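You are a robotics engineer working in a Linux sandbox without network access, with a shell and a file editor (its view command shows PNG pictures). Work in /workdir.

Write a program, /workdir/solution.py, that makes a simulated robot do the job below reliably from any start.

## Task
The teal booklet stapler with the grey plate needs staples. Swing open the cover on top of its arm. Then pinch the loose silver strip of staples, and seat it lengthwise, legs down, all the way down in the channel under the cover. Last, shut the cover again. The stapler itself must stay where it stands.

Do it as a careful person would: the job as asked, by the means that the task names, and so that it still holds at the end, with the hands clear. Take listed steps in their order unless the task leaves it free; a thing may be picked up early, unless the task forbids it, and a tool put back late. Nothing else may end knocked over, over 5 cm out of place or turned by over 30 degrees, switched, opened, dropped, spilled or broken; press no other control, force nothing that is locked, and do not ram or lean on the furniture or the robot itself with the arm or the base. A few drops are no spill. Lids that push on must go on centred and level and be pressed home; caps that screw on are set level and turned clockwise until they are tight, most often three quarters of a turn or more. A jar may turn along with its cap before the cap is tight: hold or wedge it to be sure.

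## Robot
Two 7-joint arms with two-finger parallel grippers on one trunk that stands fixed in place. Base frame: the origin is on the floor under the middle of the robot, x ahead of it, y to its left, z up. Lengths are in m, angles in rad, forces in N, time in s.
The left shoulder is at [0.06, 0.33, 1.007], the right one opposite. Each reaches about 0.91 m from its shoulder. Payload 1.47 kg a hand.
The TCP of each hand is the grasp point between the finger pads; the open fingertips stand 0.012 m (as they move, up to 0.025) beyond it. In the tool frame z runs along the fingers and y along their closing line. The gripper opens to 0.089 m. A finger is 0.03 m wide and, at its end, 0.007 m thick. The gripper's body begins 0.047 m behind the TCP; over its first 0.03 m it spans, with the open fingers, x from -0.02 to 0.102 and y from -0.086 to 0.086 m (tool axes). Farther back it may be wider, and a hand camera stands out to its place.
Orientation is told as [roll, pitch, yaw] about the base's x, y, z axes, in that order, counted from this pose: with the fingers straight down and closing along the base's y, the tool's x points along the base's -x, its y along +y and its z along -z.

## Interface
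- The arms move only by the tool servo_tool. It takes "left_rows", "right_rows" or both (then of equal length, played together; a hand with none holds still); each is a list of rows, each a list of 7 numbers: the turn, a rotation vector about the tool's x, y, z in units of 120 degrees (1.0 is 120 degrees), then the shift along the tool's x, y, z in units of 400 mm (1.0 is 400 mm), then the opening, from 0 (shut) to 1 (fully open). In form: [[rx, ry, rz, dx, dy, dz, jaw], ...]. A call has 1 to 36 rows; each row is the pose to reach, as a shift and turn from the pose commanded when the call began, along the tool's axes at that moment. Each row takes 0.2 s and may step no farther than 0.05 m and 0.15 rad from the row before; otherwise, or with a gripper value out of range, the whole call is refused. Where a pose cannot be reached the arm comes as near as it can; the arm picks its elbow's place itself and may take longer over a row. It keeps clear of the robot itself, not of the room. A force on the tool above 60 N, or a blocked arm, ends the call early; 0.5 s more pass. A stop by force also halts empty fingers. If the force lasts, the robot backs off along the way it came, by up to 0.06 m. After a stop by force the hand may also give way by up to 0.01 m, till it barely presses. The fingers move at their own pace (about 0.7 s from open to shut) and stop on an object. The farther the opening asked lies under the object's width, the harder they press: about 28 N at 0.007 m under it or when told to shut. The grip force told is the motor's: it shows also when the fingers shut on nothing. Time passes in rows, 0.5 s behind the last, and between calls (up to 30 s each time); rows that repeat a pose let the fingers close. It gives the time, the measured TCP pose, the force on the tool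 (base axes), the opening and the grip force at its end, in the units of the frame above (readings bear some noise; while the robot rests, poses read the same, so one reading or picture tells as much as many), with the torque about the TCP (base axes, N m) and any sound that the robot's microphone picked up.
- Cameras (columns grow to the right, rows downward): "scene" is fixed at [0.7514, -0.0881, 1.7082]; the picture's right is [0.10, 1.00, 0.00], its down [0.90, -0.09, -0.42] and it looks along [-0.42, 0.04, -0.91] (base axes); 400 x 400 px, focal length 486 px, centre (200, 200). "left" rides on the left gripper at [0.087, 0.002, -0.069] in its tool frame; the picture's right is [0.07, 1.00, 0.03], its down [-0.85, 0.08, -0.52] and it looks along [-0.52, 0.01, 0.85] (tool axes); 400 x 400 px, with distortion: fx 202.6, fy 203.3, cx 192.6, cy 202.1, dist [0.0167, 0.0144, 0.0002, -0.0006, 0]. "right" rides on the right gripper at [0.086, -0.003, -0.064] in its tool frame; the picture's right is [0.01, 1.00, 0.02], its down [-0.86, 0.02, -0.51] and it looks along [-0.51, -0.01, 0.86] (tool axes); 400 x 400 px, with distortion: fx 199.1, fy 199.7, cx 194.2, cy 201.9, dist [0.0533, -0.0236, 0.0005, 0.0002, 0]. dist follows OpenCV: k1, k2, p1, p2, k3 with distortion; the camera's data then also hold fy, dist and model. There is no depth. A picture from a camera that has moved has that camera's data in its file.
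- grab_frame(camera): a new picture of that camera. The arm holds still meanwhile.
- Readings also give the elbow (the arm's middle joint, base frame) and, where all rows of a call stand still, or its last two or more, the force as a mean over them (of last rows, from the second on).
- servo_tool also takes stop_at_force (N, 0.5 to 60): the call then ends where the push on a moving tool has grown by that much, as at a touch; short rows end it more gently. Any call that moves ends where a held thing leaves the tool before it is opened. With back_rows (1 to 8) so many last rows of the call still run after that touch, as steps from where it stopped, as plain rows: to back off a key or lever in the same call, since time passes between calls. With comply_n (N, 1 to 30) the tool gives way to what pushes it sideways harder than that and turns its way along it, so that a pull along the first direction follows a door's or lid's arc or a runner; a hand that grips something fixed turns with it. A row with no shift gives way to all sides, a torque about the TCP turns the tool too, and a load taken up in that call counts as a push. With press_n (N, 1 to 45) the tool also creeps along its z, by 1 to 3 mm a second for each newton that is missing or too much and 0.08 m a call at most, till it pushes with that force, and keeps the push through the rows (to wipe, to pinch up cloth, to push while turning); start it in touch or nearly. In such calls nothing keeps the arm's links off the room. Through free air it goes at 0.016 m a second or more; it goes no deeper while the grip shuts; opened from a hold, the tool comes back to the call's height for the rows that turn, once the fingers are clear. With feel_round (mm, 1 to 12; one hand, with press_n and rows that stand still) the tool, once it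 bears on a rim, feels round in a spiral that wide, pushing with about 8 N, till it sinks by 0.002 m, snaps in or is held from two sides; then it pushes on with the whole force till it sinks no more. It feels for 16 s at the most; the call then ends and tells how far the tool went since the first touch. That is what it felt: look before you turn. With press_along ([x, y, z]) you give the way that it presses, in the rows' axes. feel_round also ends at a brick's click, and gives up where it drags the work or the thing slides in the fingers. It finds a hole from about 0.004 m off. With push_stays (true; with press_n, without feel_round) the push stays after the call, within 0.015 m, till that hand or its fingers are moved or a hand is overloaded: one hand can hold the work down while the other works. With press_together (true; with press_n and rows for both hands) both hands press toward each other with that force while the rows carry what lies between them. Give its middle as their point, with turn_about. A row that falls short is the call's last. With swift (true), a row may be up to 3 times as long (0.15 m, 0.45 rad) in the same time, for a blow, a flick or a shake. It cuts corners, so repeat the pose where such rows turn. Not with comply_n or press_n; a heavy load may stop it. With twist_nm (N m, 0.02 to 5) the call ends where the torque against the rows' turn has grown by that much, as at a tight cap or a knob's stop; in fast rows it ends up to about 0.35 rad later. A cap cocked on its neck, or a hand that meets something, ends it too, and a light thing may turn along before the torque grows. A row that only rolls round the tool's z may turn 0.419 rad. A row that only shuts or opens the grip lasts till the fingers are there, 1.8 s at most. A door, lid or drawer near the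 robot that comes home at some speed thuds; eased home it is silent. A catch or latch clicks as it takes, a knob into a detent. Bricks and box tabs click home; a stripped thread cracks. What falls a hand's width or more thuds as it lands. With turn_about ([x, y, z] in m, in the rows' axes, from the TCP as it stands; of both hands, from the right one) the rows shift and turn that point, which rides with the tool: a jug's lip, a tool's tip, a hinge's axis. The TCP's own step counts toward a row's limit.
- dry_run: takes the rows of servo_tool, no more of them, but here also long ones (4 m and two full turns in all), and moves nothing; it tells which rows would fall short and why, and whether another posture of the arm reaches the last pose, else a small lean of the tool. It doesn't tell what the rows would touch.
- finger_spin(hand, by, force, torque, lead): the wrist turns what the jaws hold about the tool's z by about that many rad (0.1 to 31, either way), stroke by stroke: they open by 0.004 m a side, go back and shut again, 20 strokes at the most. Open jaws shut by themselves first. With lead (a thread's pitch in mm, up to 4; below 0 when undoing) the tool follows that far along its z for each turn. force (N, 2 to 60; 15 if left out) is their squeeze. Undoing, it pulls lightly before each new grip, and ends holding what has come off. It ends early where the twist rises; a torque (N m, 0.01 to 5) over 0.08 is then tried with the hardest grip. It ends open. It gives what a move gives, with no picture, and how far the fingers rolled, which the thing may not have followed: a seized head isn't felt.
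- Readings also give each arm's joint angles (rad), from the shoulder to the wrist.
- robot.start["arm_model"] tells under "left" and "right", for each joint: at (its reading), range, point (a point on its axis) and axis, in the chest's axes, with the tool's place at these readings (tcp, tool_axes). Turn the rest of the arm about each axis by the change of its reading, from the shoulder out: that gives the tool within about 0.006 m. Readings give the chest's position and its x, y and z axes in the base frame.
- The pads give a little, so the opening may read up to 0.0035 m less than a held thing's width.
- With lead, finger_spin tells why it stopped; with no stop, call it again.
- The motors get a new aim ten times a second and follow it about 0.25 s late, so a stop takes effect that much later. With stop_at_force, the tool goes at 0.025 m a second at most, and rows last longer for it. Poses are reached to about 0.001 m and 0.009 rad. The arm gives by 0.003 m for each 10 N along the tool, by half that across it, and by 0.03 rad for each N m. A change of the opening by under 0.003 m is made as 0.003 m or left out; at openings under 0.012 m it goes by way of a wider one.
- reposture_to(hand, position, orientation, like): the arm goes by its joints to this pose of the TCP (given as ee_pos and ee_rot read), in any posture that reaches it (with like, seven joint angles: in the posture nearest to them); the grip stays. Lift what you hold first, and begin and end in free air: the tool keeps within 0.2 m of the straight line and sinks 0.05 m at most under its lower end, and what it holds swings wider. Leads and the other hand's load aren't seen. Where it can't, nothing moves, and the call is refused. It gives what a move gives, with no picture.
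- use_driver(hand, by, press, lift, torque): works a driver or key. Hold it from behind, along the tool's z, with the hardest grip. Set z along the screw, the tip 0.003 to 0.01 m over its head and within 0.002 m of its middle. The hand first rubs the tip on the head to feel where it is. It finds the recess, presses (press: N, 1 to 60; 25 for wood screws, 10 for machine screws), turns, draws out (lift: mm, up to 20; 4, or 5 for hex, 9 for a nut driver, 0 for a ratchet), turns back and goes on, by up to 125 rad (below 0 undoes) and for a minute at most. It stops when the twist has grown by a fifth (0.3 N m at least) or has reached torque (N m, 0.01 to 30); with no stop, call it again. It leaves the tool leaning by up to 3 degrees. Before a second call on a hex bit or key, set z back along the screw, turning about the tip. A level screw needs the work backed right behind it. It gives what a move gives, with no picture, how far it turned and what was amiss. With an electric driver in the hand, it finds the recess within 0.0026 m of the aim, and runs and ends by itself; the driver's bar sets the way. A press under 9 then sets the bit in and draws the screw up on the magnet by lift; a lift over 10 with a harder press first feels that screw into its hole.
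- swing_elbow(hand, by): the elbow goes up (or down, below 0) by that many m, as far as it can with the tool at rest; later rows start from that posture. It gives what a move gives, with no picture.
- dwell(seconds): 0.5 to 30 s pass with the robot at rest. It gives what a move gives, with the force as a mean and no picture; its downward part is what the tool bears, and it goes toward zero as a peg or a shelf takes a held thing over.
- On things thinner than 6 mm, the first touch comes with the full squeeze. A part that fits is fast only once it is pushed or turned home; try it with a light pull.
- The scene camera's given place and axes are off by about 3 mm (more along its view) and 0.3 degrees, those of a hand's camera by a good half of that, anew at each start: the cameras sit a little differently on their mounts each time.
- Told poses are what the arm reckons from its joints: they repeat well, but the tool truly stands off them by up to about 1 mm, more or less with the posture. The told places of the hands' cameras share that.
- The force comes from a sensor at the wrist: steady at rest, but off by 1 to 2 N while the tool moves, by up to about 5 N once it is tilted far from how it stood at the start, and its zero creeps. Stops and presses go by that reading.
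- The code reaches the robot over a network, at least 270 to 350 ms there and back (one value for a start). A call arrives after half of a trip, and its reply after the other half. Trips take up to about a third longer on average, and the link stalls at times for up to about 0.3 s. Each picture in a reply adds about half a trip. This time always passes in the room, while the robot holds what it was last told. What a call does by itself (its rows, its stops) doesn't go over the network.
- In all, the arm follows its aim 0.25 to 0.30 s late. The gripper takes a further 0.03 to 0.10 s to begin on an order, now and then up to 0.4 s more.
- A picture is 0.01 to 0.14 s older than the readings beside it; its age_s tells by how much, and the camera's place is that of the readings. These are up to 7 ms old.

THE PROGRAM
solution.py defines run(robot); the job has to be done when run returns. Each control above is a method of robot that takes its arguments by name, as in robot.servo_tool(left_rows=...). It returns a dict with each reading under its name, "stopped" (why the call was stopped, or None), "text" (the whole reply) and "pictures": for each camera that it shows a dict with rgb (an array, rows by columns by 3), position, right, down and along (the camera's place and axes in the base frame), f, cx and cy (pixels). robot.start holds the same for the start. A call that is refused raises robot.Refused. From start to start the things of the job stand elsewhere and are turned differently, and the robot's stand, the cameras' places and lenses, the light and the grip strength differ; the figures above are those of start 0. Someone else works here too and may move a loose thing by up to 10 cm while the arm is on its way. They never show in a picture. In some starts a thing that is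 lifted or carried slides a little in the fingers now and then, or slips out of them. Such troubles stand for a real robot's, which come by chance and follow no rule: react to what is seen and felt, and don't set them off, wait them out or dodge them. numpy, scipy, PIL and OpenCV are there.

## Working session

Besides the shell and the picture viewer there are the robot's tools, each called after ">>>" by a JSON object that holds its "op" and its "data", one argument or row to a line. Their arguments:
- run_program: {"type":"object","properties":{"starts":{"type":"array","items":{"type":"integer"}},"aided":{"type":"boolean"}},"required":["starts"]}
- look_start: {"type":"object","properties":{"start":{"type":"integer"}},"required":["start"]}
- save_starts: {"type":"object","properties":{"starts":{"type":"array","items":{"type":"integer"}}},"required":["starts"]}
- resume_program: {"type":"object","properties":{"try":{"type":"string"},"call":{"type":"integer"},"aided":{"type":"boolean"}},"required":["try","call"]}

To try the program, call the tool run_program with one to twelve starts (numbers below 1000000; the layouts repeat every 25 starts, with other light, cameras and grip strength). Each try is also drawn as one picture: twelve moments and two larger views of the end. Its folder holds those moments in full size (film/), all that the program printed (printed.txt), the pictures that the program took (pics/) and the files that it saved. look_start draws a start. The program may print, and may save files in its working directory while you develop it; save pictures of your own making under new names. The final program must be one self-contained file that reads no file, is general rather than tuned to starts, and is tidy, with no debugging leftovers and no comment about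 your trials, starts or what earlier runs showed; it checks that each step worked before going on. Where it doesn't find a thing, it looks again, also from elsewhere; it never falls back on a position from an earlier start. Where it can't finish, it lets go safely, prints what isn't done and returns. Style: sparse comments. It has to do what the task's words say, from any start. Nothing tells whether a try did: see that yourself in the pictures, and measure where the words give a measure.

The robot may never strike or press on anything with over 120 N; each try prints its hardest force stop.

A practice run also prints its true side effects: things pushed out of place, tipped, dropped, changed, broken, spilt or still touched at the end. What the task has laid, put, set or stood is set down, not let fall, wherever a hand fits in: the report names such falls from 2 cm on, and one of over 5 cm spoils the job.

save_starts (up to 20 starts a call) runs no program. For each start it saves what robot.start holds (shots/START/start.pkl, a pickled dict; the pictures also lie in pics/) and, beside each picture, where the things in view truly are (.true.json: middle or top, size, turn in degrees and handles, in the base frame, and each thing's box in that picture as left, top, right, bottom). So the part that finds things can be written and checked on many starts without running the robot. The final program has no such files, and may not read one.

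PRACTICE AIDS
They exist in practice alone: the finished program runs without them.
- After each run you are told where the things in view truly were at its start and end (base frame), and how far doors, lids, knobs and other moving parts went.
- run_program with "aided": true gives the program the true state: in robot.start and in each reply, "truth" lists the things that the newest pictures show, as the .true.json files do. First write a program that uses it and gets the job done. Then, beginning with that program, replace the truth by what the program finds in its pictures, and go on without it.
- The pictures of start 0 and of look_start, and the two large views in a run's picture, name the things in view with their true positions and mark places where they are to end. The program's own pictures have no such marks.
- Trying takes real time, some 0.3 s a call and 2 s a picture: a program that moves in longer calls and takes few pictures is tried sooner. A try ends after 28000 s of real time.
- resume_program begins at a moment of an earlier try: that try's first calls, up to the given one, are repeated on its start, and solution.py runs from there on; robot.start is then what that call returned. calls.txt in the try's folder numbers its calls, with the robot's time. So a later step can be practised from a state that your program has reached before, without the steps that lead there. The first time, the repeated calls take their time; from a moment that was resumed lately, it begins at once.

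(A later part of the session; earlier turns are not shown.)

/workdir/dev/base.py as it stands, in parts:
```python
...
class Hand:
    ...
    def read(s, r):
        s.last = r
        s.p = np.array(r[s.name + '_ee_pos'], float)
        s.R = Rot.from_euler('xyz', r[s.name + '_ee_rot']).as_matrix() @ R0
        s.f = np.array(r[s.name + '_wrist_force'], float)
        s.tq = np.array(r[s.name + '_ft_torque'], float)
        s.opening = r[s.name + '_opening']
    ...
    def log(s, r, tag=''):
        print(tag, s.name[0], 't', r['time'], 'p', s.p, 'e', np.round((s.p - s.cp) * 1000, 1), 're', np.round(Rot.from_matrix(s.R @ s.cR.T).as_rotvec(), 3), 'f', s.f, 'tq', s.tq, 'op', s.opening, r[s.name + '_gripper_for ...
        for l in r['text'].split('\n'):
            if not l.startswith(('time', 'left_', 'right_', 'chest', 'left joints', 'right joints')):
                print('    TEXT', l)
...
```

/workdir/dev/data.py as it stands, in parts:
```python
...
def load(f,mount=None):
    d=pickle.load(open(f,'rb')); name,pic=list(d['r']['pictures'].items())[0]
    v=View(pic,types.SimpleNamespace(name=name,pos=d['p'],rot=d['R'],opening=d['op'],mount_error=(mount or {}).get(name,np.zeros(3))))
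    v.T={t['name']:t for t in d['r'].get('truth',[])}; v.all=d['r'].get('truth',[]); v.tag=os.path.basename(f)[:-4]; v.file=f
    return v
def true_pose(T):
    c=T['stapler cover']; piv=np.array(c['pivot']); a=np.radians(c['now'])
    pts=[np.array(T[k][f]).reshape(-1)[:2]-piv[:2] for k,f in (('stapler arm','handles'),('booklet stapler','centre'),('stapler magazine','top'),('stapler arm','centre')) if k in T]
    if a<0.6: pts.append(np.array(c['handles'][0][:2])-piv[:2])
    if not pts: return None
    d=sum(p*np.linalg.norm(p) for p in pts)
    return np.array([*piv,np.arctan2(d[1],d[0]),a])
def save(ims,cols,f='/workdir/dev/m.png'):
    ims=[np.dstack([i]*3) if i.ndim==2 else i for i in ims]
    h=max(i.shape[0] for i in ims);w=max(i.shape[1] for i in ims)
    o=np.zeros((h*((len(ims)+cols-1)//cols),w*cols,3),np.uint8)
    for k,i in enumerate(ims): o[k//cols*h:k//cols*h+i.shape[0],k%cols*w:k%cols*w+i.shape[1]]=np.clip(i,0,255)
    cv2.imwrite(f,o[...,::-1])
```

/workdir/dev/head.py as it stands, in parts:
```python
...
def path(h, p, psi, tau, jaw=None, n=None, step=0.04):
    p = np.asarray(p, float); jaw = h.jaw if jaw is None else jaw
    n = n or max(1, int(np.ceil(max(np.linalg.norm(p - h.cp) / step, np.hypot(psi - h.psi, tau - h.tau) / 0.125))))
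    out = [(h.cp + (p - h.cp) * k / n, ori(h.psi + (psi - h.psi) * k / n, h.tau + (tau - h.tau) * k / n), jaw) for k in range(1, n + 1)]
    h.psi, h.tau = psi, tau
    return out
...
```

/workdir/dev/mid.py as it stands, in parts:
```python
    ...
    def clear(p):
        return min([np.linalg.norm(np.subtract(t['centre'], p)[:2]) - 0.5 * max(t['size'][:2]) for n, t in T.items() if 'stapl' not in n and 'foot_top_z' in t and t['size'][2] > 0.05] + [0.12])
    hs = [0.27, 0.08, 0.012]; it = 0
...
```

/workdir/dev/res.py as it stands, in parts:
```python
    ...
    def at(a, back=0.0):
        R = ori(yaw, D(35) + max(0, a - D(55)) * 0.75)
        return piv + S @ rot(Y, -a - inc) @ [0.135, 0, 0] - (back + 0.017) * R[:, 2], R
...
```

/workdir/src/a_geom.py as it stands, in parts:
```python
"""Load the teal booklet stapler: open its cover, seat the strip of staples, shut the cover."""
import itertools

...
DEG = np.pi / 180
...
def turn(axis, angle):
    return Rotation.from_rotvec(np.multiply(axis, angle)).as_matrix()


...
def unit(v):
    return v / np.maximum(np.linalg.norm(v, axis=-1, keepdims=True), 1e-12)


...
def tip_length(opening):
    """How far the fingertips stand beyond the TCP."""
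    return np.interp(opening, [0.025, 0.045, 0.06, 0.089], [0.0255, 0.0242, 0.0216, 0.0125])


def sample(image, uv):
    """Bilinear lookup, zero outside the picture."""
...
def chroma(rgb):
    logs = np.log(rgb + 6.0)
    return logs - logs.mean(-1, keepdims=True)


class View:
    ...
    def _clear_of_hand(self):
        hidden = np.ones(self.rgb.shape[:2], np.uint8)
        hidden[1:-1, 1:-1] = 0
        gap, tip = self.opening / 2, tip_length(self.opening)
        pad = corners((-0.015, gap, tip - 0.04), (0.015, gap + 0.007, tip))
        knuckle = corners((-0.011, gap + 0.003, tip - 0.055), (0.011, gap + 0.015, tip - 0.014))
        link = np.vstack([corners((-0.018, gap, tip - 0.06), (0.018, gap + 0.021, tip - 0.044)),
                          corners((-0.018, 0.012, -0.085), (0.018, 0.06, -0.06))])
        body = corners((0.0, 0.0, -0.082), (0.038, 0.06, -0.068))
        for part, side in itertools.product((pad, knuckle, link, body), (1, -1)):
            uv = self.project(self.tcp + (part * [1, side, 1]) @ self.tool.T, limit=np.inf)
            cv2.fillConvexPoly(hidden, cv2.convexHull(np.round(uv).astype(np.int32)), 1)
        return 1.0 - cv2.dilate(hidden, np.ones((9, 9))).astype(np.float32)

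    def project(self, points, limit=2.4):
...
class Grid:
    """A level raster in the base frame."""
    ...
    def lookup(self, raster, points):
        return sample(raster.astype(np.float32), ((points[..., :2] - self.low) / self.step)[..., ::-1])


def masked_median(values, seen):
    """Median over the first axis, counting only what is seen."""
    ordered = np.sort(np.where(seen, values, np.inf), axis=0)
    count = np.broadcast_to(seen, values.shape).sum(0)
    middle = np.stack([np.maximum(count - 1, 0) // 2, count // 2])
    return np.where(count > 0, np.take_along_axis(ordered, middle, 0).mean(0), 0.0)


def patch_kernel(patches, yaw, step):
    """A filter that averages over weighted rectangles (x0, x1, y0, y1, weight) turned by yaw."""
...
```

View /workdir/dev/m.png

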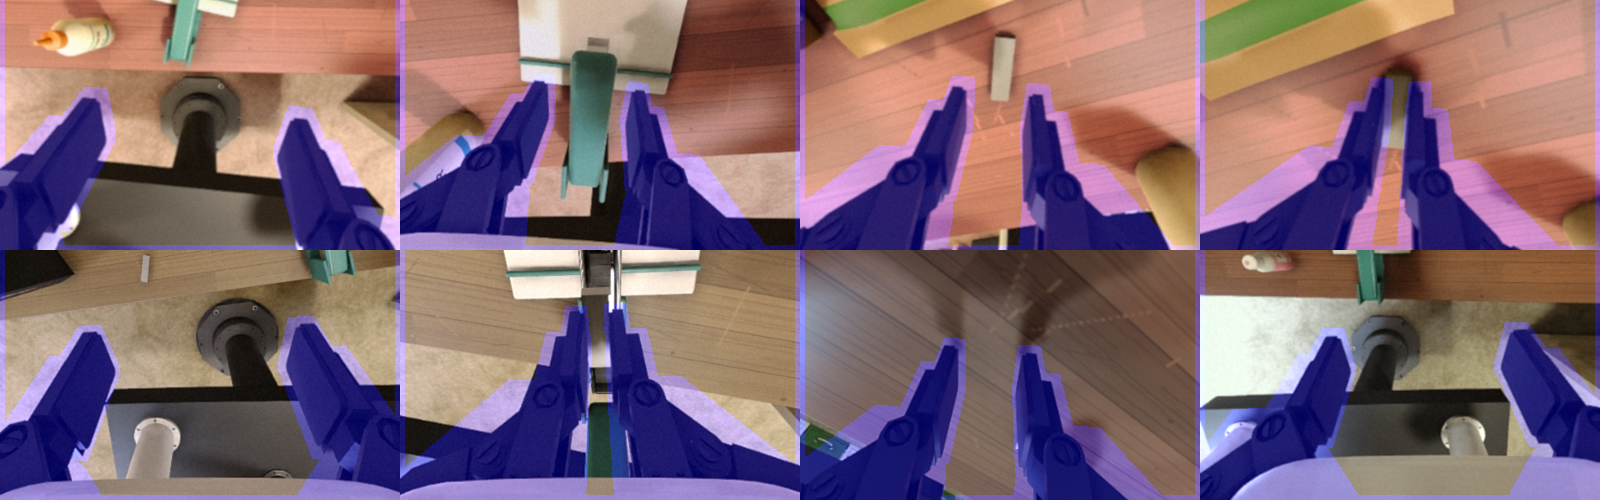

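```bash
cd /workdir && sed -i 's/body = corners((0.0, 0.0, -0.082), (0.038, 0.06, -0.068))/body = corners((0.02, 0.0, -0.07), (0.038, 0.06, -0.052))/' src/a_geom.py && cat > src/b_stapler.py <<'E'


# ---------------------------------------------------------------- the stapler

# Its frame has the origin on the cover's hinge and x toward the plate. The arm slopes up from there.
SLOPE = 11 * DEG
FOOT, PLATE_TOP, RIM, FLOOR = -0.048, -0.037, -0.0072, -0.017
PLATE = (0.088, 0.248, -0.08, 0.08)
# Parts: what carries it, colour, low corner, high corner, radius of its edges.
PARTS = [
    ("base", "grey", (0.088, -0.08, -0.040), (0.248, 0.08, PLATE_TOP), 0.001),
    ("base", "teal", (0.108, -0.08, -0.037), (0.112, 0.08, -0.032), 0.001),
    ("base", "teal", (-0.012, -0.022, FOOT), (0.24, 0.022, -0.039), 0.002),
    ("base", "teal", (-0.012, 0.018, -0.045), (0.033, 0.022, 0.014), 0.001),
    ("base", "teal", (-0.012, -0.022, -0.045), (0.033, -0.018, 0.014), 0.001),
    ("arm", "steel", (0.0, -0.0122, -0.02), (0.146, 0.0122, RIM), 0.001),
    ("cover", "teal", (0.0, -0.016, -0.007), (0.157, 0.016, 0.007), 0.004),
]


def part_axes(pose):
    """A pose is the hinge's x, y, z, the heading and the cover's angle."""
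    base = turn(Z, pose[3])
    return {"base": base, "arm": base @ turn(Y, -SLOPE), "cover": base @ turn(Y, -SLOPE - pose[4])}


def first_hit(pose, eye, points):
    """The index of the part that each ray meets first, or -1."""
    axes, depths = part_axes(pose), []
    for carrier, _, low, high, _ in PARTS:
        start, ray = (eye - pose[:3]) @ axes[carrier], unit(points - eye) @ axes[carrier] + 1e-12
        a, b = (low - start) / ray, (high - start) / ray
        enter, leave = np.minimum(a, b).max(-1), np.maximum(a, b).min(-1)
        depths.append(np.where((enter < leave) & (enter > 0), enter, np.inf))
    return np.where(np.isfinite(np.min(depths, 0)), np.argmin(depths, 0), -1)


def outline(pose, eye, index):
    """Points on a part's outline, with the edge's direction and its outward normal, in the carrier's axes."""
    carrier, _, low, high, radius = PARTS[index]
    low, high = np.add(low, radius), np.subtract(high, radius)
    eye = (eye - pose[:3]) @ part_axes(pose)[carrier]
    rows = [np.zeros((0, 3, 3))]
    for k, a, b in itertools.product(range(3), (-1, 1), (-1, 1)):
        i, j = (k + 1) % 3, (k + 2) % 3
        ticks = np.arange(low[k] + 0.004, high[k] - 0.003, 0.003)
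        points = np.zeros((len(ticks), 3))
        points[:, k], points[:, i], points[:, j] = ticks, (high if a > 0 else low)[i], (high if b > 0 else low)[j]
        if len(ticks):
            normal = unit(np.cross(np.eye(3)[k], points[0] - eye))
            normal *= np.sign(a * normal[i] + b * normal[j])
            if a * normal[i] > 0 and b * normal[j] > 0:
                rows.append(np.stack(np.broadcast_arrays(points + radius * normal, np.eye(3)[k], normal), 1))
    return np.concatenate(rows)


def find_edges(view, points, along, outward, weights, reach):
    """Look across each edge for the steepest fall of a colour mix: pixel found, normal, strength."""
    uv = view.project(points)
    tangent = unit(view.project(points + 1e-4 * along) - uv)
    normal = tangent[:, ::-1] * [1, -1]
    normal *= np.sign(np.sum(normal * (view.project(points + 1e-4 * outward) - uv), 1))[:, None]
    offsets = np.arange(-reach - 2, reach + 2.1, 0.5)
    line = uv[:, None] + offsets[:, None] * normal[:, None]
    rgb = np.mean([sample(view.rgb, line + s * tangent[:, None]) for s in (-1.2, 0, 1.2)], 0)
    fall = -ndimage.gaussian_filter1d(rgb @ weights, 1.5, axis=1, order=1, mode="nearest") * 2
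    best = np.argmax((fall * (1 - 0.5 * (offsets / reach) ** 2))[:, 4:-4], 1) + 4
    before, peak, after = (fall[np.arange(len(uv)), best + s] for s in (-1, 0, 1))
    shift = offsets[best] + 0.25 * (after - before) / np.maximum(2 * peak - before - after, 1e-6)
    good = (sample(view.clear, line).min(1) > 0.99) & (peak >= before) & (peak >= after)
    return uv + np.clip(shift, -reach, reach)[:, None] * normal, normal, np.where(good, peak, 0.0)


def match_outline(view, pose, reach):
    """Pair the visible outline of each part with edges in the picture."""
    axes, matches = part_axes(pose), []
    colours = np.array([part[1] for part in PARTS] + ["room"])
    for index, (carrier, colour, _, _, radius) in enumerate(PARTS):
        local = outline(pose, view.origin, index)
        points, along, outward = np.moveaxis(local @ axes[carrier].T, 1, 0)
        points = points + pose[:3]
        pixel = np.linalg.norm(points - view.origin, axis=1, keepdims=True) / view.focal[0]
        backgrounds, weights = {"teal": (["room", "grey"], [-1, 0.7, 0.3]), "grey": (["room"], [0, 0.1, 0.3]),
                                "steel": (["grey"], [-0.1, -0.1, -0.1])}[colour]
        keep = (first_hit(pose, view.origin, points - 0.0012 * outward) == index) & view.colours(points)[1]
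        for gap in (0.3, 1.5, 3.0):
            beyond = points + (0.42 * radius + gap * pixel) * outward
            keep &= np.isin(colours[first_hit(pose, view.origin, beyond)], backgrounds)
        if keep.any():
            found = find_edges(view, points[keep], along[keep], outward[keep], weights, reach)
            matches.append((view, index, local[keep, 0], *found))
    return matches


def edge_errors(pose, matches):
    axes = part_axes(pose)
    return np.concatenate([np.sum((view.project(pose[:3] + local @ axes[PARTS[index][0]].T) - uv) * normal, 1)
                           for view, index, local, uv, normal, _ in matches])


def fit_stapler(views, guess, slack, reaches=(7, 5, 3, 2.5)):
    """Fit the model's outline to the pictures. Returns the pose and the share of the outline that agrees."""
    pose, agreement = np.array(guess, float), 0.0
    for reach in reaches:
        matches = [match for view in views for match in match_outline(view, pose, reach)]
        if not matches:
            return pose, 0.0
        trust = np.clip(np.concatenate([match[-1] for match in matches]) / 6 - 0.3, 0, 1)
        for width in np.array([1.0, 0.5, 0.3, 0.2, 0.2]) * reach:
            errors = edge_errors(pose, matches)
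            slopes = np.stack([edge_errors(pose + step, matches) - errors for step in 1e-5 * np.eye(5)], 1) / 1e-5
            weighted = slopes.T * (trust * (abs(errors) < 50) / (1 + (errors / width) ** 2) ** 2) / 10
            prior = np.diag(1 / np.square(slack))
            pose -= np.linalg.solve(weighted @ slopes + prior, weighted @ errors + prior @ (pose - guess))
        agreement = np.mean((trust > 0) & (abs(edge_errors(pose, matches)) < 1.5))
    return pose, agreement


def tealness(rgb):
    red, green, blue = np.moveaxis(chroma(rgb), -1, 0)
    return np.clip(np.minimum.reduce([green - red, blue - red + 0.1, green - blue + 0.3]) / 0.15, 0, 1)


def cover_angle(views, pose):
    """The angle at which the cover lies over the most teal."""
    spots = np.array(list(itertools.product(np.linspace(0.05, 0.152, 18), (-0.012, 0, 0.012), (-0.004, 0.004))))
    angles, scores = np.arange(0, 102) * DEG, []
    for angle in angles:
        points = pose[:3] + spots @ part_axes([*pose[:4], angle])["cover"].T
        values = np.concatenate([tealness(rgb[seen]) for rgb, seen in (view.colours(points) for view in views)])
        scores.append((values.sum() + 10) / (len(values) + 20))
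    return angles[np.argmax(ndimage.gaussian_filter1d(scores, 1.0, mode="nearest"))]
E
cat > dev/t3.py <<'E'
from data import *
def draw(v,pose,sc=2,reach=3):
    im=cv2.resize(np.uint8(255*(v.rgb/255)**.7),None,fx=sc,fy=sc,interpolation=cv2.INTER_CUBIC); ax=part_axes(pose); U=[]
    for _,i,loc,uv,n,s in match_outline(v,pose,reach):
        p=v.project(pose[:3]+loc@ax[PARTS[i][0]].T); U.append(p)
        for a,b,c in zip(p,uv,s):
            if c>1.8: cv2.circle(im,tuple(np.int32(np.round((b+.5)*sc-.5))),1,(255,255,0),-1)
            cv2.circle(im,tuple(np.int32(np.round((a+.5)*sc-.5))),0,(255,0,0),-1)
    return im
if __name__=='__main__':
    ims=[]
    for r in ['010_start21','010_start7']:
        for tags in (['svl00','svl02','svr02','svr04','svl11'],['f0','f1','f2'],['c2','c3'],['h1'],['r2']):
            if not os.path.exists(f'../runs/{r}/{tags[0]}.pkl'): continue
            V=[load(f'../runs/{r}/{t}.pkl') for t in tags]; T={}
            for v in V: T.update(v.T)
            tp=true_pose(T); t=time.time(); g=tp+[.004,-.004,.003,.03,0]; g[4]=cover_angle(V,g)
            p,ag=fit_stapler(V,g,[.02,.02,.02,.2,.2]); print(r,tags,np.round((p-tp)*[1e3,1e3,1e3,57.3,57.3],1),round(ag,2),round((g[4]-tp[4])*57.3),round(time.time()-t,2))
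            if r.endswith('21') and len(tags)<4: ims+=[draw(v,p)[100:640,130:670] for v in V]
    save(ims[:6],3)
E
cd dev && python3 t3.py
```

```text
010_start21 ['svl00', 'svl02', 'svr02', 'svr04', 'svl11'] [ 0.7  1.4 -1.3 -0.1 -0.6] 0.64 -2 0.52
010_start21 ['f0', 'f1', 'f2'] [ 3.1  1.5 -0.8 -0.3 -0.9] 0.57 0 0.31
010_start21 ['c2', 'c3'] [ 0.9  0.6 -0.   0.2  7.6] 0.62 6 0.22
010_start21 ['h1'] [  2.7   3.3   2.4   0.2 -50.2] 0.62 -50 0.09
010_start21 ['r2'] [  3.1   3.6   2.4   0.1 -34.6] 0.53 -33 0.11
010_start7 ['svl00', 'svl02', 'svr02', 'svr04', 'svl11'] [ 0.4  2.4  2.5  0.1 -0.6] 0.63 0 0.5
010_start7 ['f0', 'f1', 'f2'] [ 1.2  2.4 -0.7 -0.2  0.5] 0.55 0 0.3
010_start7 ['c2', 'c3'] [1.1 3.  2.1 0.1 4.8] 0.65 4 0.21
010_start7 ['r2'] [  4.2   2.4   2.6   0.  -32.4] 0.58 -32 0.11
```

View /workdir/dev/m.png

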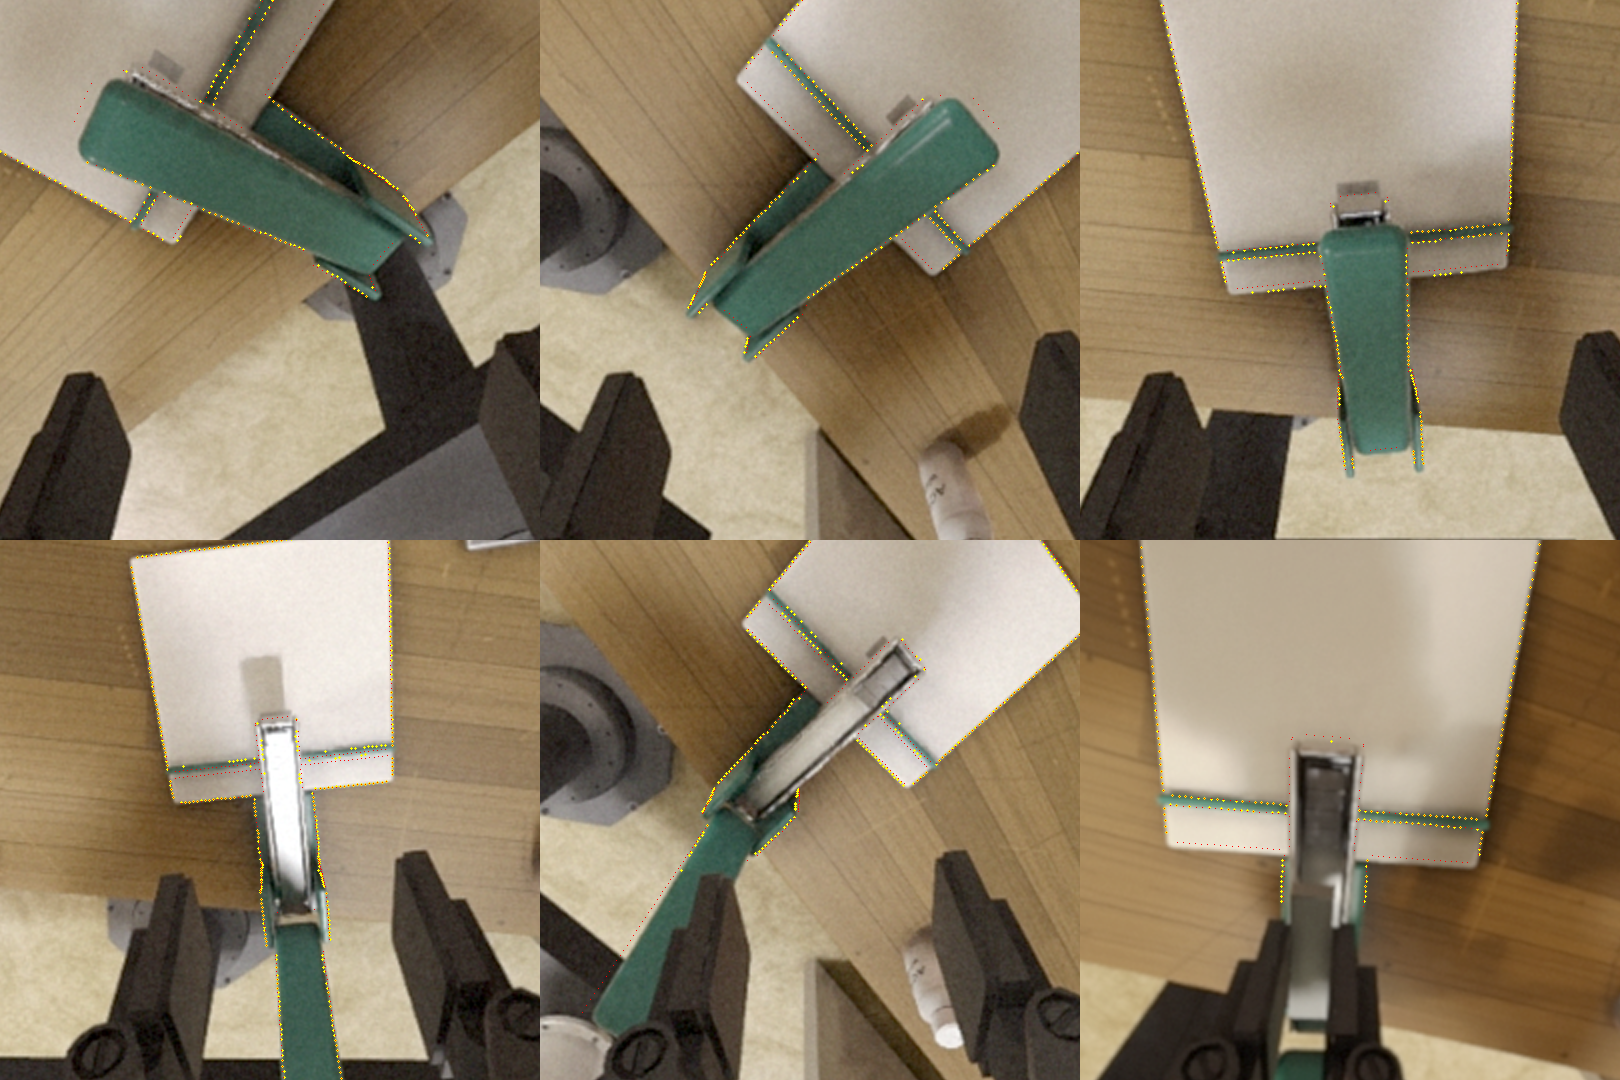

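```bash
cd /workdir/dev && cat > cal.py <<'E'
from data import *
import data,copy
dims=dict(px0=.088,px1=.248,py=.08,pz0=-.040,pz1=-.037,fx0=.111,fx1=.115,fz1=-.032,bx0=-.012,by=.022,bz0=-.048,bz1=-.039,kx0=-.012,kx1=.033,ky0=.018,ky1=.022,kz1=.014,ax1=.143,ay=.012,az0=-.02,az1=-.0072,cx0=0.,cx1=.149,cy=.016,cz0=-.007,cz1=.007)
names=list(dims); d0=np.array(list(dims.values()))
def parts(x):
    d=types.SimpleNamespace(**dict(zip(names,x)))
    return [("base","grey",(d.px0,-d.py,d.pz0),(d.px1,d.py,d.pz1),.001),("base","teal",(d.fx0,-.08,-.037),(d.fx1,.08,d.fz1),.001),
    ("base","teal",(d.bx0,-d.by,d.bz0),(.2,d.by,d.bz1),.002),("base","teal",(d.kx0,d.ky0,-.045),(d.kx1,d.ky1,d.kz1),.001),("base","teal",(d.kx0,-d.ky1,-.045),(d.kx1,-d.ky0,d.kz1),.001),
    ("arm","steel",(0,-d.ay,d.az0),(d.ax1,d.ay,d.az1),.001),("cover","teal",(d.cx0,-d.cy,d.cz0),(d.cx1,d.cy,d.cz1),.004)]
V=[]
for r in sorted(glob.glob('../runs/010_*')+glob.glob('../runs/020_*')+glob.glob('../runs/033_*')):
    for t in 'svl00 svl02 svl10 svr01 svr03 svr05 svr07 f0 f1 f2 f3 c1 c2 c3 d0 h0 h1 h2 r2 z0 z1 a b'.split():
        f=f'{r}/{t}.pkl'
        if os.path.exists(f):
            v=load(f)
            if v.hand=='scene' or 'stapler cover' not in v.T: continue
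            v.pose=true_pose(v.T)
            if v.pose is None or v.T.get('booklet stapler',{}).get('tilt',0): continue
            v.run=r[8:]; v.o0=v.origin.copy(); v.a0=v.axes.copy(); V.append(v)
cams=sorted({(v.run,v.hand) for v in V}); runs=sorted({v.run for v in V}); nd=len(d0)
x=np.zeros(nd+6*len(cams)+4*len(runs)); sig=np.r_[np.full(nd,.002),np.tile([.0018]*3+[.003]*3,len(cams)),np.tile([.0003]*3+[.004],len(runs))]
def idx(v): c=cams.index((v.run,v.hand)); r=runs.index(v.run); return np.r_[np.arange(nd),nd+6*c+np.arange(6),nd+6*len(cams)+4*r+np.arange(4)]
def setv(v,y):
    v.origin=v.o0+v.tool@y[nd:nd+3]; v.axes=v.a0@Rotation.from_rotvec(v.tool@y[nd+3:nd+6]).as_matrix().T
    return v.pose+np.r_[y[nd+6:],0]
for it,reach in enumerate((6,4,3,2.5,2.5)):
    P=parts(d0+x[:nd]); data.PARTS[:]=P; H=np.diag(1/sig**2); g=x/sig**2; stats={}
    for v in V:
        I=idx(v); y=x[I]; M=match_outline(v,setv(v,y),reach)
        if not M: continue
        def res(y):
            pose=setv(v,y); Pn=parts(d0+y[:nd]); ax=part_axes(pose); out=[]
            for _,i,loc,uv,n,s in M:
                lo,hi,rad=np.array(P[i][2]),np.array(P[i][3]),P[i][4]+1e-7
                l=loc+(loc<lo+rad)*(np.array(Pn[i][2])-lo)+(loc>hi-rad)*(np.array(Pn[i][3])-hi)
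                out.append(np.sum((v.project(pose[:3]+l@ax[P[i][0]].T)-uv)*n,1))
            return np.concatenate(out)
        e=res(y); J=np.stack([res(y+s)-e for s in 1e-5*np.eye(len(y))],1)/1e-5
        tr=np.clip(np.concatenate([m[-1] for m in M])/6-.3,0,1); w=tr*(abs(e)<20)/(1+(e/(.4*reach))**2)**2/10
        H[np.ix_(I,I)]+=(J.T*w)@J; g[I]+=(J.T*w)@e
        k=0
        for m in M: stats.setdefault(m[1],[]).append(np.c_[e[k:k+len(m[2])],m[-1]]); k+=len(m[2])
    x-=np.linalg.solve(H,g)
    print(it,{i:(len(s:=np.vstack(a)),round(np.median(abs(s[:,0])),2),round(np.median(s[:,1]),1)) for i,a in sorted(stats.items())}.__repr__().replace('np.float64',''))
sd=np.sqrt(np.diag(np.linalg.inv(H)))
print(' '.join('%s=%.1f(%.1f)'%(n,1e3*(a+b),1e3*s) for n,a,b,s in zip(names,d0,x,sd)))
M={c:x[nd+6*i:nd+6*i+6] for i,c in enumerate(cams)}; pickle.dump(M,open('mounts.pkl','wb'))
print(np.std(list(M.values()),0)*1e3,np.mean(list(M.values()),0)*1e3)
E
time python3 cal.py
```

```text
0 {0: (20840, (0.87), (18.8)), 1: (8991, (0.73), (9.5)), 2: (3221, (0.77), (11.9)), 3: (2867, (0.92), (11.1)), 4: (2721, (1.12), (11.7)), 5: (2006, (2.73), (9.6)), 6: (4957, (1.04), (12.1))}
1 {0: (20894, (0.17), (19.0)), 1: (7486, (0.38), (10.0)), 2: (9731, (1.04), (0.5)), 3: (2460, (0.27), (11.9)), 4: (2376, (0.31), (12.3)), 5: (86, (0.66), (11.3)), 6: (4595, (0.31), (12.8))}
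2 {0: (20890, (0.14), (19.0)), 1: (7482, (0.38), (9.6)), 2: (9874, (0.86), (0.4)), 3: (2431, (0.21), (11.1)), 4: (2355, (0.26), (11.6)), 5: (112, (0.57), (10.5)), 6: (4548, (0.25), (12.8))}
3 {0: (20884, (0.14), (18.9)), 1: (7482, (0.38), (9.3)), 2: (9896, (0.78), (0.3)), 3: (2428, (0.21), (10.7)), 4: (2342, (0.26), (11.1)), 5: (111, (0.53), (10.8)), 6: (4556, (0.25), (12.2))}
4 {0: (20884, (0.14), (18.9)), 1: (7483, (0.38), (9.3)), 2: (9897, (0.78), (0.3)), 3: (2429, (0.21), (10.8)), 4: (2342, (0.26), (11.1)), 5: (111, (0.51), (10.7)), 6: (4535, (0.25), (12.2))}
px0=87.4(0.2) px1=247.3(0.2) py=80.1(0.1) pz0=-41.8(0.6) pz1=-37.3(0.3) fx0=110.5(0.2) fx1=114.9(0.2) fz1=-31.0(0.6) bx0=-12.4(0.5) by=22.1(0.2) bz0=-46.0(0.6) bz1=-36.9(1.3) kx0=-9.8(0.3) kx1=31.4(0.5) ky0=17.6(0.3) ky1=21.8(0.1) kz1=13.6(0.6) ax1=143.7(0.9) ay=10.4(0.9) az0=-20.0(2.0) az1=-7.5(1.7) cx0=0.4(0.6) cx1=154.6(0.4) cy=15.5(0.1) cz0=-5.3(1.2) cz1=6.8(0.4)
[1.1297 0.9968 1.4432 1.2239 0.9977 1.0803] [-0.2263  0.4018  0.1509 -0.7312 -0.4778 -0.2346]
real	0m18.381s
user	0m17.851s
sys	0m0.481s
```

```bash
cd /workdir/dev && sed -i 's/(.2,d.by,d.bz1)/(.0875,d.by,d.bz1)/' cal.py && python3 cal.py | tail -3
```

```text
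4 {0: (20887, (0.14), (18.9)), 1: (9340, (0.37), (8.7)), 2: (3783, (0.24), (10.5)), 3: (2450, (0.21), (10.7)), 4: (2379, (0.27), (11.2)), 5: (1419, (0.54), (10.4)), 6: (5553, (0.23), (12.5))}
px0=87.5(0.2) px1=247.5(0.2) py=80.1(0.1) pz0=-41.9(0.6) pz1=-37.5(0.3) fx0=110.6(0.2) fx1=115.1(0.2) fz1=-31.3(0.5) bx0=-12.4(0.5) by=22.2(0.2) bz0=-46.0(0.6) bz1=-37.5(1.4) kx0=-9.7(0.3) kx1=31.4(0.5) ky0=17.6(0.3) ky1=21.8(0.1) kz1=13.4(0.6) ax1=142.8(0.5) ay=10.0(0.2) az0=-14.0(1.2) az1=-6.7(1.4) cx0=0.1(0.4) cx1=155.1(0.3) cy=15.5(0.1) cz0=-3.9(0.6) cz1=6.5(0.4)
[1.1349 0.9949 1.4434 1.2368 1.0198 1.0716] [-0.1654  0.4124  0.2646 -0.7599 -0.4748 -0.2159]
```

```bash
cd /workdir && python3 - <<'E'
import re
s=open('src/b_stapler.py').read()
a=s.index('FOOT, PLATE_TOP'); b=s.index('def part_axes')
s=s[:a]+'''FOOT, PLATE_TOP, RIM, FLOOR = -0.048, -0.0375, -0.0072, -0.017
PLATE = (0.0875, 0.2475, -0.08, 0.08)
# Parts: what carries it, colour, low corner, high corner, radius of its edges.
PARTS = [
    ("base", "grey", (0.0875, -0.08, -0.0418), (0.2475, 0.08, PLATE_TOP), 0.001),
    ("base", "teal", (0.1106, -0.08, PLATE_TOP), (0.115, 0.08, -0.0313), 0.001),
    ("base", "teal", (-0.0125, -0.0222, -0.046), (0.0875, 0.0222, -0.038), 0.002),
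    ("base", "teal", (-0.0097, 0.0176, -0.045), (0.0314, 0.0218, 0.0135), 0.001),
    ("base", "teal", (-0.0097, -0.0218, -0.045), (0.0314, -0.0176, 0.0135), 0.001),
    ("arm", "steel", (0.0, -0.012, -0.02), (0.145, 0.012, RIM), 0.001),
    ("cover", "teal", (0.0, -0.0155, -0.004), (0.155, 0.0155, 0.0065), 0.004),
]
# For each colour: the backgrounds that it stands out from, and the mix of red, green and blue that shows it.
CONTRASTS = {"teal": (["room", "grey"], [-1, 0.7, 0.3]), "grey": (["room"], [0, 0.1, 0.3]), "steel": ([], None)}


'''+s[b:]
a=s.index('        backgrounds, weights = {'); b=s.index('        keep = (first_hit')
s=s[:a]+'        backgrounds, weights = CONTRASTS[colour]\n'+s[b:]
s+='''

def mount_offset(views):
    """How far the camera sits from its told place (tool axes), judged by where it sees its own finger pads."""
    view = copy.copy(views[0])
    view.rgb, view.clear = np.mean([v.rgb for v in views], 0), np.ones_like(view.clear)
    gap, tip = view.opening / 2, tip_length(view.opening)
    edges = [((-0.01, gap, tip), (0.01, gap, tip), (0, -1, 1)),
             ((-0.015, gap, tip - 0.022), (-0.015, gap, tip - 0.005), (-1, -1, 0)),
             ((0.015, gap + 0.007, tip - 0.009), (0.015, gap + 0.007, tip - 0.004), (1, 1, 0)),
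             ((0.014, gap + 0.002, tip - 0.001), (0.014, gap + 0.005, tip - 0.001), (1, 0, 1))]
    local = np.array([np.array([point, unit(np.subtract(end, start)), outward]) * [1, side, 1]
                      for start, end, outward in edges for side in (1, -1) for point in np.linspace(start, end, 8)])
    points, along, outward = np.moveaxis(local @ view.tool.T, 1, 0)
    uv, normal, strength = find_edges(view, view.tcp + points, along, outward, [-0.3, -0.4, -0.3], 8)

    def errors(offset):
        miss = np.sum((view.project(view.tcp + points - view.tool @ offset) - uv) * normal, 1)
        return np.r_[miss * np.clip(strength / 8, 0, 1), offset / 0.002]

    if DEBUG is not None: DEBUG.append(errors)
    return optimize.least_squares(errors, np.zeros(3), loss="soft_l1", x_scale=0.001).x
DEBUG=[]
'''
open('src/b_stapler.py','w').write(s)
s=open('src/a_geom.py').read().replace('import itertools','import copy\nimport itertools'); open('src/a_geom.py','w').write(s)
E
cd dev && cat > t4.py <<'E'
from data import *
import data
M=pickle.load(open('mounts.pkl','rb')); R=[];E=[]
for (r,h),m in M.items():
    tags=['sv%s%02d'%(h[0],k) for k in range(12)] if r.startswith('010') else (['a','p0','p1','r2'] if h=='left' else [])
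    V=[load(f'../runs/{r}/{t}.pkl') for t in tags if os.path.exists(f'../runs/{r}/{t}.pkl')]; V=[v for v in V if v.opening>.088 and v.hand==h]
    if not V: continue
    o=mount_offset(V); c=V[0].tool.T@(V[0].origin-V[0].tcp); eff=m[:3]+np.cross(m[3:],[0,0,.012]-c)
    e=data.DEBUG[-1](o)[:64].reshape(8,8).mean(1); E.append(data.DEBUG[-1](eff)[:64].reshape(8,8).mean(1))
    print(r,h,np.round(o*1e3,1),np.round((o-eff)*1e3,1),np.round(e,1)); R.append(o-eff)
print(np.mean(R,0)*1e3,np.std(R,0)*1e3,np.mean(E,0))
v=load('../runs/010_start9/p1.pkl'); w=load('../runs/033_start2/p1.pkl'); u=load('../runs/033_start2/p2.pkl')
save([cv2.resize(255*(q/255)**.5,None,fx=5,fy=5,interpolation=cv2.INTER_CUBIC) for q in (v.rgb[235:345,20:130],w.rgb[225:335,40:150],u.rgb[215:325,100:210])],3)
E
python3 t4.py
```

```text
010_start21 left [-1.3  2.8  2.7] [-0.3 -0.2  0.5] [ 0.6  0.   0.   0.2  0.4  0.  -0.5  0.6]
010_start21 right [-2.2  1.   1.7] [-1.4  0.8  1.4] [ 0.7  0.3 -0.3 -0.1  0.3  0.1 -0.6  0.2]
010_start4 left [-2.8  0.7  4.7] [-2.   0.3  2.7] [ 0.1  0.4  0.   0.2 -0.   0.4 -1.1  0.8]
010_start4 right [-0.4 -0.7  1.6] [-0.9  0.2  1.1] [ 0.2  0.8  0.1 -0.1  0.3  0.5 -0.6 -0.1]
010_start7 left [-1.   1.1  3.8] [-1.4 -0.2  2.4] [ 0.5  0.6  0.   0.1  0.3  0.8 -0.7  0.3]
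010_start7 right [-2.9  2.   4. ] [-0.9  0.3  2.1] [ 0.2  0.1 -0.1  0.1  0.1  0.1 -1.1  1.4]
010_start9 left [0.4 1.  2.3] [-0.8 -0.4  1.3] [ 0.6  0.3  0.1  0.4  0.5  0.5 -0.2 -0.3]
010_start9 right [-2.2  0.4  4.5] [-0.5  0.1  1.5] [ 0.2  0.2  0.1  0.2  0.3  0.3 -0.7  0.2]
020_start0 left [-4.  -0.2  4.1] [-1.9  0.3  4. ] [ 0.2 -0.   0.   0.2  0.1  0.1  0.1 -0.3]
020_start1 left [ 1.4  0.  -2.2] [-1.1 -0.4  0.9] [ 0.6  0.7 -0.2 -0.1  0.4  0.5 -0.5 -0.4]
020_start14 left [-2.6  1.3  2.9] [-0.4 -0.5  1.6] [ 0.5  0.2 -0.2  0.   0.2  0.2 -0.8  0.7]
020_start19 left [ 1.2 -0.1  1. ] [-0.2 -1.3  1.1] [ 0.8  0.6 -0.1  0.   0.3  0.5 -0.4 -0.4]
020_start2 left [-1.5  0.1  3.2] [-0.5  0.3  1.3] [ 0.3  0.6 -0.2 -0.2  0.   0.3 -0.4  0.1]
020_start25 left [ 0.8 -2.  -0.5] [-1.3 -0.3  1.5] [ 0.5  0.4 -0.3 -0.2  0.1  0.2  0.1 -0.6]
020_start26 left [ 0.5  1.1 -1.8] [-0.8  0.2  0.7] [ 0.5  0.5 -0.3 -0.1  0.3  0.4 -0.2 -0.6]
020_start8 left [-2.5 -1.6  2. ] [-0.7 -0.4  1.8] [ 0.4  0.3 -2.7 -0.2 -0.   0.2  1.  -1.3]
033_start11 left [-0.5 -1.2  0.9] [-1.7 -0.7  1.6] [ 0.6  0.4 -0.3  0.   0.2  0.3  0.4 -1. ]
033_start2 left [-1.2 -0.5  3. ] [-0.7 -0.6  1.4] [ 0.5  0.5 -0.3 -0.2  0.2  0.3 -0.1 -0.6]
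033_start28 left [-1.2  0.3  3.3] [-1.  -0.6  3. ] [ 0.7  0.3 -0.3  0.   0.2  0.3 -0.  -0.6]
033_start3 left [ 0.3 -1.  -1.2] [-0.7 -0.   0.9] [ 0.6  0.3 -0.4 -0.1  0.2  0.3  0.  -1. ]
033_start4 left [-2.8  0.7  4.7] [-1.8  0.1  2.2] [ 0.3  0.5 -0.1 -0.1  0.1  0.3 -0.7  0.4]
033_start5 left [-2.8  0.9 -1.4] [-1.3  0.1  0.7] [ 0.7  0.5 -0.4 -0.3  0.3  0.2 -0.2 -0.6]
033_start53 left [-1.1  0.3 -0.5] [-1.7 -0.2  1.3] [ 0.5  0.6 -0.3 -0.2  0.2  0.3 -0.3 -0.5]
033_start9 left [0.8 0.7 2.2] [-0.4 -0.1  1.1] [ 1.3  0.2 -0.2  0.4  0.5  0.5 -0.1 -0.6]
[-1.0175 -0.127   1.5855] [0.5298 0.4266 0.7929] [ 2.1609  1.4402  0.7163  0.5614 -1.2346 -0.5291  0.3333  0.4113]
```

View /workdir/dev/m.png

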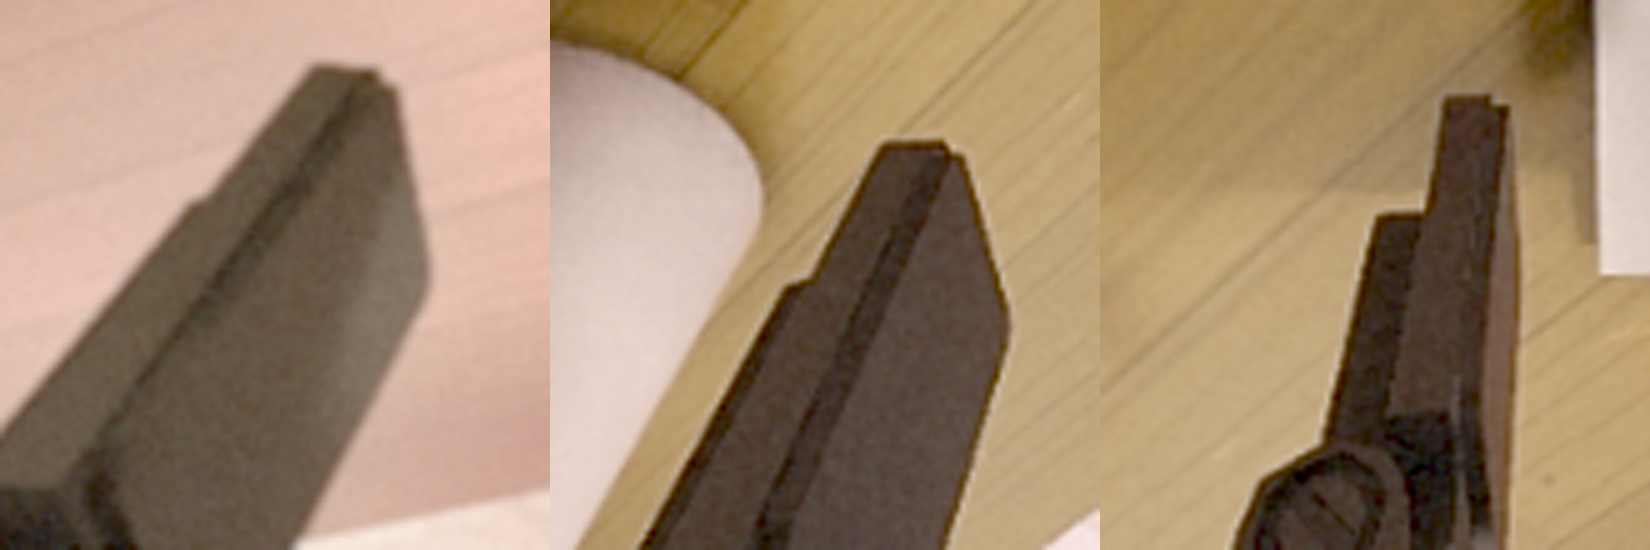

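```bash
cd /workdir && python3 - <<'E'
s=open('src/b_stapler.py').read()
a=s.index('    edges = [(('); b=s.index('    local = np.array([np.array([point')
s=s[:a]+'''    edges = [((-0.01, gap, tip - 0.0015), (0.01, gap, tip - 0.0015), (0, -1, 1)),
             ((-0.0145, gap, tip - 0.022), (-0.0145, gap, tip - 0.005), (-1, -1, 0)),
             ((0.015, gap + 0.0075, tip - 0.009), (0.015, gap + 0.0075, tip - 0.003), (1, 1, 0)),
             ((0.0145, gap + 0.0035, tip - 0.001), (0.0145, gap + 0.0055, tip - 0.001), (1, 0, 1))]
'''+s[b:]
open('src/b_stapler.py','w').write(s)
E
cd dev && python3 t4.py | tail -1; cd .. && python3 - <<'E'
s=open('src/b_stapler.py').read()
s=s.replace("    if DEBUG is not None: DEBUG.append(errors)\n","").replace("DEBUG=[]\n","")
open('src/b_stapler.py','w').write(s)
E
cat > src/c_table.py <<'E'


# ---------------------------------------------------------------- the table and what stands on it

AREA = (0.25, -0.65), (0.95, 0.65)


def top_views(views, points):
    rgb, seen = zip(*(view.colours(points) for view in views))
    return np.array(rgb), np.array(seen)


def table_height(views):
    """The level at which the pictures agree best."""
    grid = Grid((0.42, -0.3), (0.78, 0.3), 0.004)

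    def disagreement(z):
        rgb, seen = top_views(views, grid.at(z))
        logs = np.log(rgb.sum(-1) + 20)
        detail = logs - ndimage.uniform_filter(logs, (1, 7, 7))
        seen = ndimage.minimum_filter(seen, (1, 7, 7))
        seen &= seen.sum(0) > 1
        return np.minimum(abs(detail - (detail * seen).sum(0) / np.maximum(seen.sum(0), 1)), 0.1)[seen].mean()

    rough = min(np.arange(0.70, 0.92, 0.005), key=disagreement)
    return min(rough + np.arange(-0.004, 0.0041, 0.001), key=disagreement)


def stapler_guesses(views, table, count=3):
    """Poses where a pale square has something teal behind it."""
    grid = Grid(*AREA, 0.005)
    rgb, seen = top_views(views, grid.at(table + PLATE_TOP - FOOT))
    top = masked_median(rgb, seen[..., None]).astype(np.float32)
    pale = np.log(top.min(-1) + 10)
    pale = np.clip((pale - np.median(pale[seen.sum(0) > 2])) / 0.4, 0, 1)
    teal = ((tealness(rgb) * seen).sum(0) / np.maximum(seen.sum(0), 1)).astype(np.float32)
    square = [(-0.03, 0.09, -0.075, 0.075, 1), (0.102, 0.12, -0.08, 0.08, -0.2),
              (-0.06, 0.1, 0.085, 0.1, -0.2), (-0.06, 0.1, -0.1, -0.085, -0.2),
              (-0.085, -0.067, 0.03, 0.08, -0.1), (-0.085, -0.067, -0.08, -0.03, -0.1)]
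    bar = [(-0.16, -0.065, -0.02, 0.02, 1), (-0.16, 0.0, 0.05, 0.08, -0.3), (-0.16, 0.0, -0.08, -0.05, -0.3)]
    yaws = np.arange(-180, 180, 4) * DEG
    scores = np.array([cv2.filter2D(pale, -1, patch_kernel(square, yaw, grid.step))
                       + cv2.filter2D(teal, -1, patch_kernel(bar, yaw, grid.step)) for yaw in yaws])
    for _ in range(count):
        k, i, j = np.unravel_index(np.argmax(scores), scores.shape)
        scores[:, np.linalg.norm(grid.xy - grid.xy[i, j], axis=-1) < 0.06] = -1
        yield np.array([*(grid.xy[i, j] - 0.15 * turn(Z, yaws[k])[:2, 0]), table - FOOT, yaws[k], 0.0])


class Table:
    """The table's level, its colour and the plate's in each camera, and how high things stand on it."""

    def __init__(self, views, stapler):
        self.z = stapler[2] + FOOT
        self.wood, self.grey = {}, {}
        around = Grid(stapler[:2] - [0.0, 0.3], stapler[:2] + [0.25, 0.3], 0.005).at(self.z)
        plate = stapler[:3] + Grid((0.13, -0.07), (0.24, 0.07), 0.005).at(PLATE_TOP) @ turn(Z, stapler[3]).T
        for hand in {view.hand for view in views}:
            for colours, points in ((self.wood, around), (self.grey, plate)):
                rgb, seen = top_views([view for view in views if view.hand == hand], points)
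                colours[hand] = np.median(rgb[seen], 0) if seen.any() else np.full(3, 200.0)
        self.grid = Grid(*AREA, 0.01)
        self.heights = self._carve(views)

    def greyness(self, view, rgb):
        """Colour as a step from wood (0) to grey (1), and how far it lies off that line."""
        wood = chroma(self.wood[view.hand])
        span = chroma(self.grey[view.hand]) - wood
        tint = (chroma(rgb) - wood) / np.linalg.norm(span)
        return tint @ unit(span), np.linalg.norm(np.cross(tint, unit(span)), axis=-1)

    def _carve(self, views):
        """Space is free where cameras see bare table through it."""
        fine = Grid(np.subtract(AREA[0], 0.1), np.add(AREA[1], 0.15), 0.004)
        rgb, seen = top_views(views, fine.at(self.z))
        rgb = ndimage.uniform_filter(rgb, (1, 2, 2, 1))
        woods = np.array([self.wood[view.hand] for view in views], np.float32)[:, None, None]
        tint = chroma(rgb) - chroma(woods)
        light = np.log((rgb.sum(-1) + 18) / (woods.sum(-1) + 18))
        bare = seen & (np.linalg.norm(tint, axis=-1) < 0.16) & (light > -0.9) & (light < 0.45)
        bare &= np.linalg.norm(tint - masked_median(tint, bare[..., None]), axis=-1) < 0.09
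        bare &= (abs(light - masked_median(light, bare)) < 0.18) & (bare.sum(0) > 1)
        bare = ndimage.binary_opening(bare, np.ones((1, 3, 3)))
        labels, _ = ndimage.label(ndimage.binary_opening(bare.sum(0) > 1, np.ones((5, 5))))
        largest = np.argwhere(labels == 1 + np.argmax(np.bincount(labels.ravel(), minlength=2)[1:]))
        top = cv2.fillConvexPoly(np.zeros(labels.shape, np.uint8), cv2.convexHull(largest[:, ::-1].astype(np.int32)), 1)
        self.on_top = fine.lookup(ndimage.binary_erosion(top, iterations=3), self.grid.xy) > 0.5
        solid, heights = self.on_top, np.zeros(self.on_top.shape)
        for height in np.arange(0.01, 0.275, 0.01):
            points, votes = self.grid.at(self.z + height), 0
            for view, mask in zip(views, bare):
                stretch = (view.origin[2] - self.z) / (view.origin[2] - self.z - height)
                votes = votes + fine.lookup(mask & (top > 0), view.origin + (points - view.origin) * stretch)
            solid = ndimage.binary_dilation(solid, np.ones((3, 3))) & self.on_top & (votes < 0.9)
            heights[solid] = height
        self.dbg = bare, masked_median(rgb, seen[..., None]), fine
        return heights
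E
cat > dev/t5.py <<'E'
from data import *
def survey(r):
    V=[load(f) for f in sorted(glob.glob(f'../runs/{r}/sv*.pkl'))]
    if len(V)>20: V=[v for v in V if int(v.tag[3:]) in (0,2,5,6,9,11)]
    m={h:mount_offset([v for v in V if v.hand==h]) for h in ('left','right')}
    for v in V: v.origin=v.origin+v.tool@m[v.hand]
    T={}; A={}
    for v in V:
        T.update(v.T)
        for t in v.all: A[t['name'],str(t.get('centre'))]=t
    return V,m,T,list(A.values())
def hm(tb,A):
    top=tb.dbg[2].lookup(tb.dbg[1],Grid(*AREA,.0025).xy); H=cv2.resize(tb.heights,top.shape[1::-1],interpolation=cv2.INTER_NEAREST)
    c=cv2.applyColorMap(np.uint8(H/.27*255),cv2.COLORMAP_JET)[...,::-1].copy()
    for t in A:
        if 'foot_top_z' in t and t['size'][2]>.04:
            P=t['centre'][:2]+(np.array([[1,1],[1,-1],[-1,-1],[-1,1]])*t['size'][:2]/2)@turn(Z,t.get('yaw',0)*DEG)[:2,:2].T; P=np.int32((P-AREA[0])/.0025)[:,::-1]
            cv2.polylines(c,[P],True,(255,255,255)); cv2.putText(c,'%d'%(t['size'][2]*100),tuple(map(int,P.max(0))),0,.4,(255,255,255))
    return top,c
if __name__=='__main__':
  ims=[]
  for r in sys.argv[1:]:
    r=os.path.basename(r); V,m,T,A=survey(r); tp=true_pose(T); t=time.time(); z=table_height(V); t1=time.time()
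    g=next(stapler_guesses(V,z)); g[4]=cover_angle(V,g); t2=time.time()
    p,ag=fit_stapler(V,g,[.02,.02,.02,.2,.2]); t3=time.time(); tb=Table(V,p); k=[1e3,1e3,1e3,57.3,57.3]
    print(r,np.round((g-tp)*k,1),np.round((p-tp)*k,1),round(ag,2),np.round(np.diff([t,t1,t2,t3,time.time()]),1))
    a,c=hm(tb,A); ims+=[a,tb.dbg[2].lookup(tb.dbg[0].sum(0),Grid(*AREA,.0025).xy)*25,c]
  save(ims,3)
E
cd dev && python3 t5.py ../runs/010_*
```

```text
[-0.1367 -0.1134  0.6718] [0.5518 0.4155 0.6846] [ 0.852   0.4063  0.3366  0.1274 -0.3184  0.3023  0.7644  0.7349]
010_start21 [-2.5 -0.9  4.   1.3 -2.4] [ 0.1  0.5 -0.1 -0.1 -0.3] 0.8 [1.  0.6 0.9 0.4]
010_start4 [-2.  -2.   5.   1.9  0. ] [-0.5  0.5  0.   0.1 -0.1] 0.82 [0.9 0.6 1.  0.4]
010_start7 [-2.6 -0.5  6.   0.9  0. ] [-0.4  1.3  0.   0.  -0.1] 0.84 [0.9 0.6 1.  0.4]
010_start9 [ 2.5  4.9  6.  -1.   0. ] [1.  0.1 0.4 0.1 0.3] 0.79 [0.9 0.5 0.9 0.4]
```

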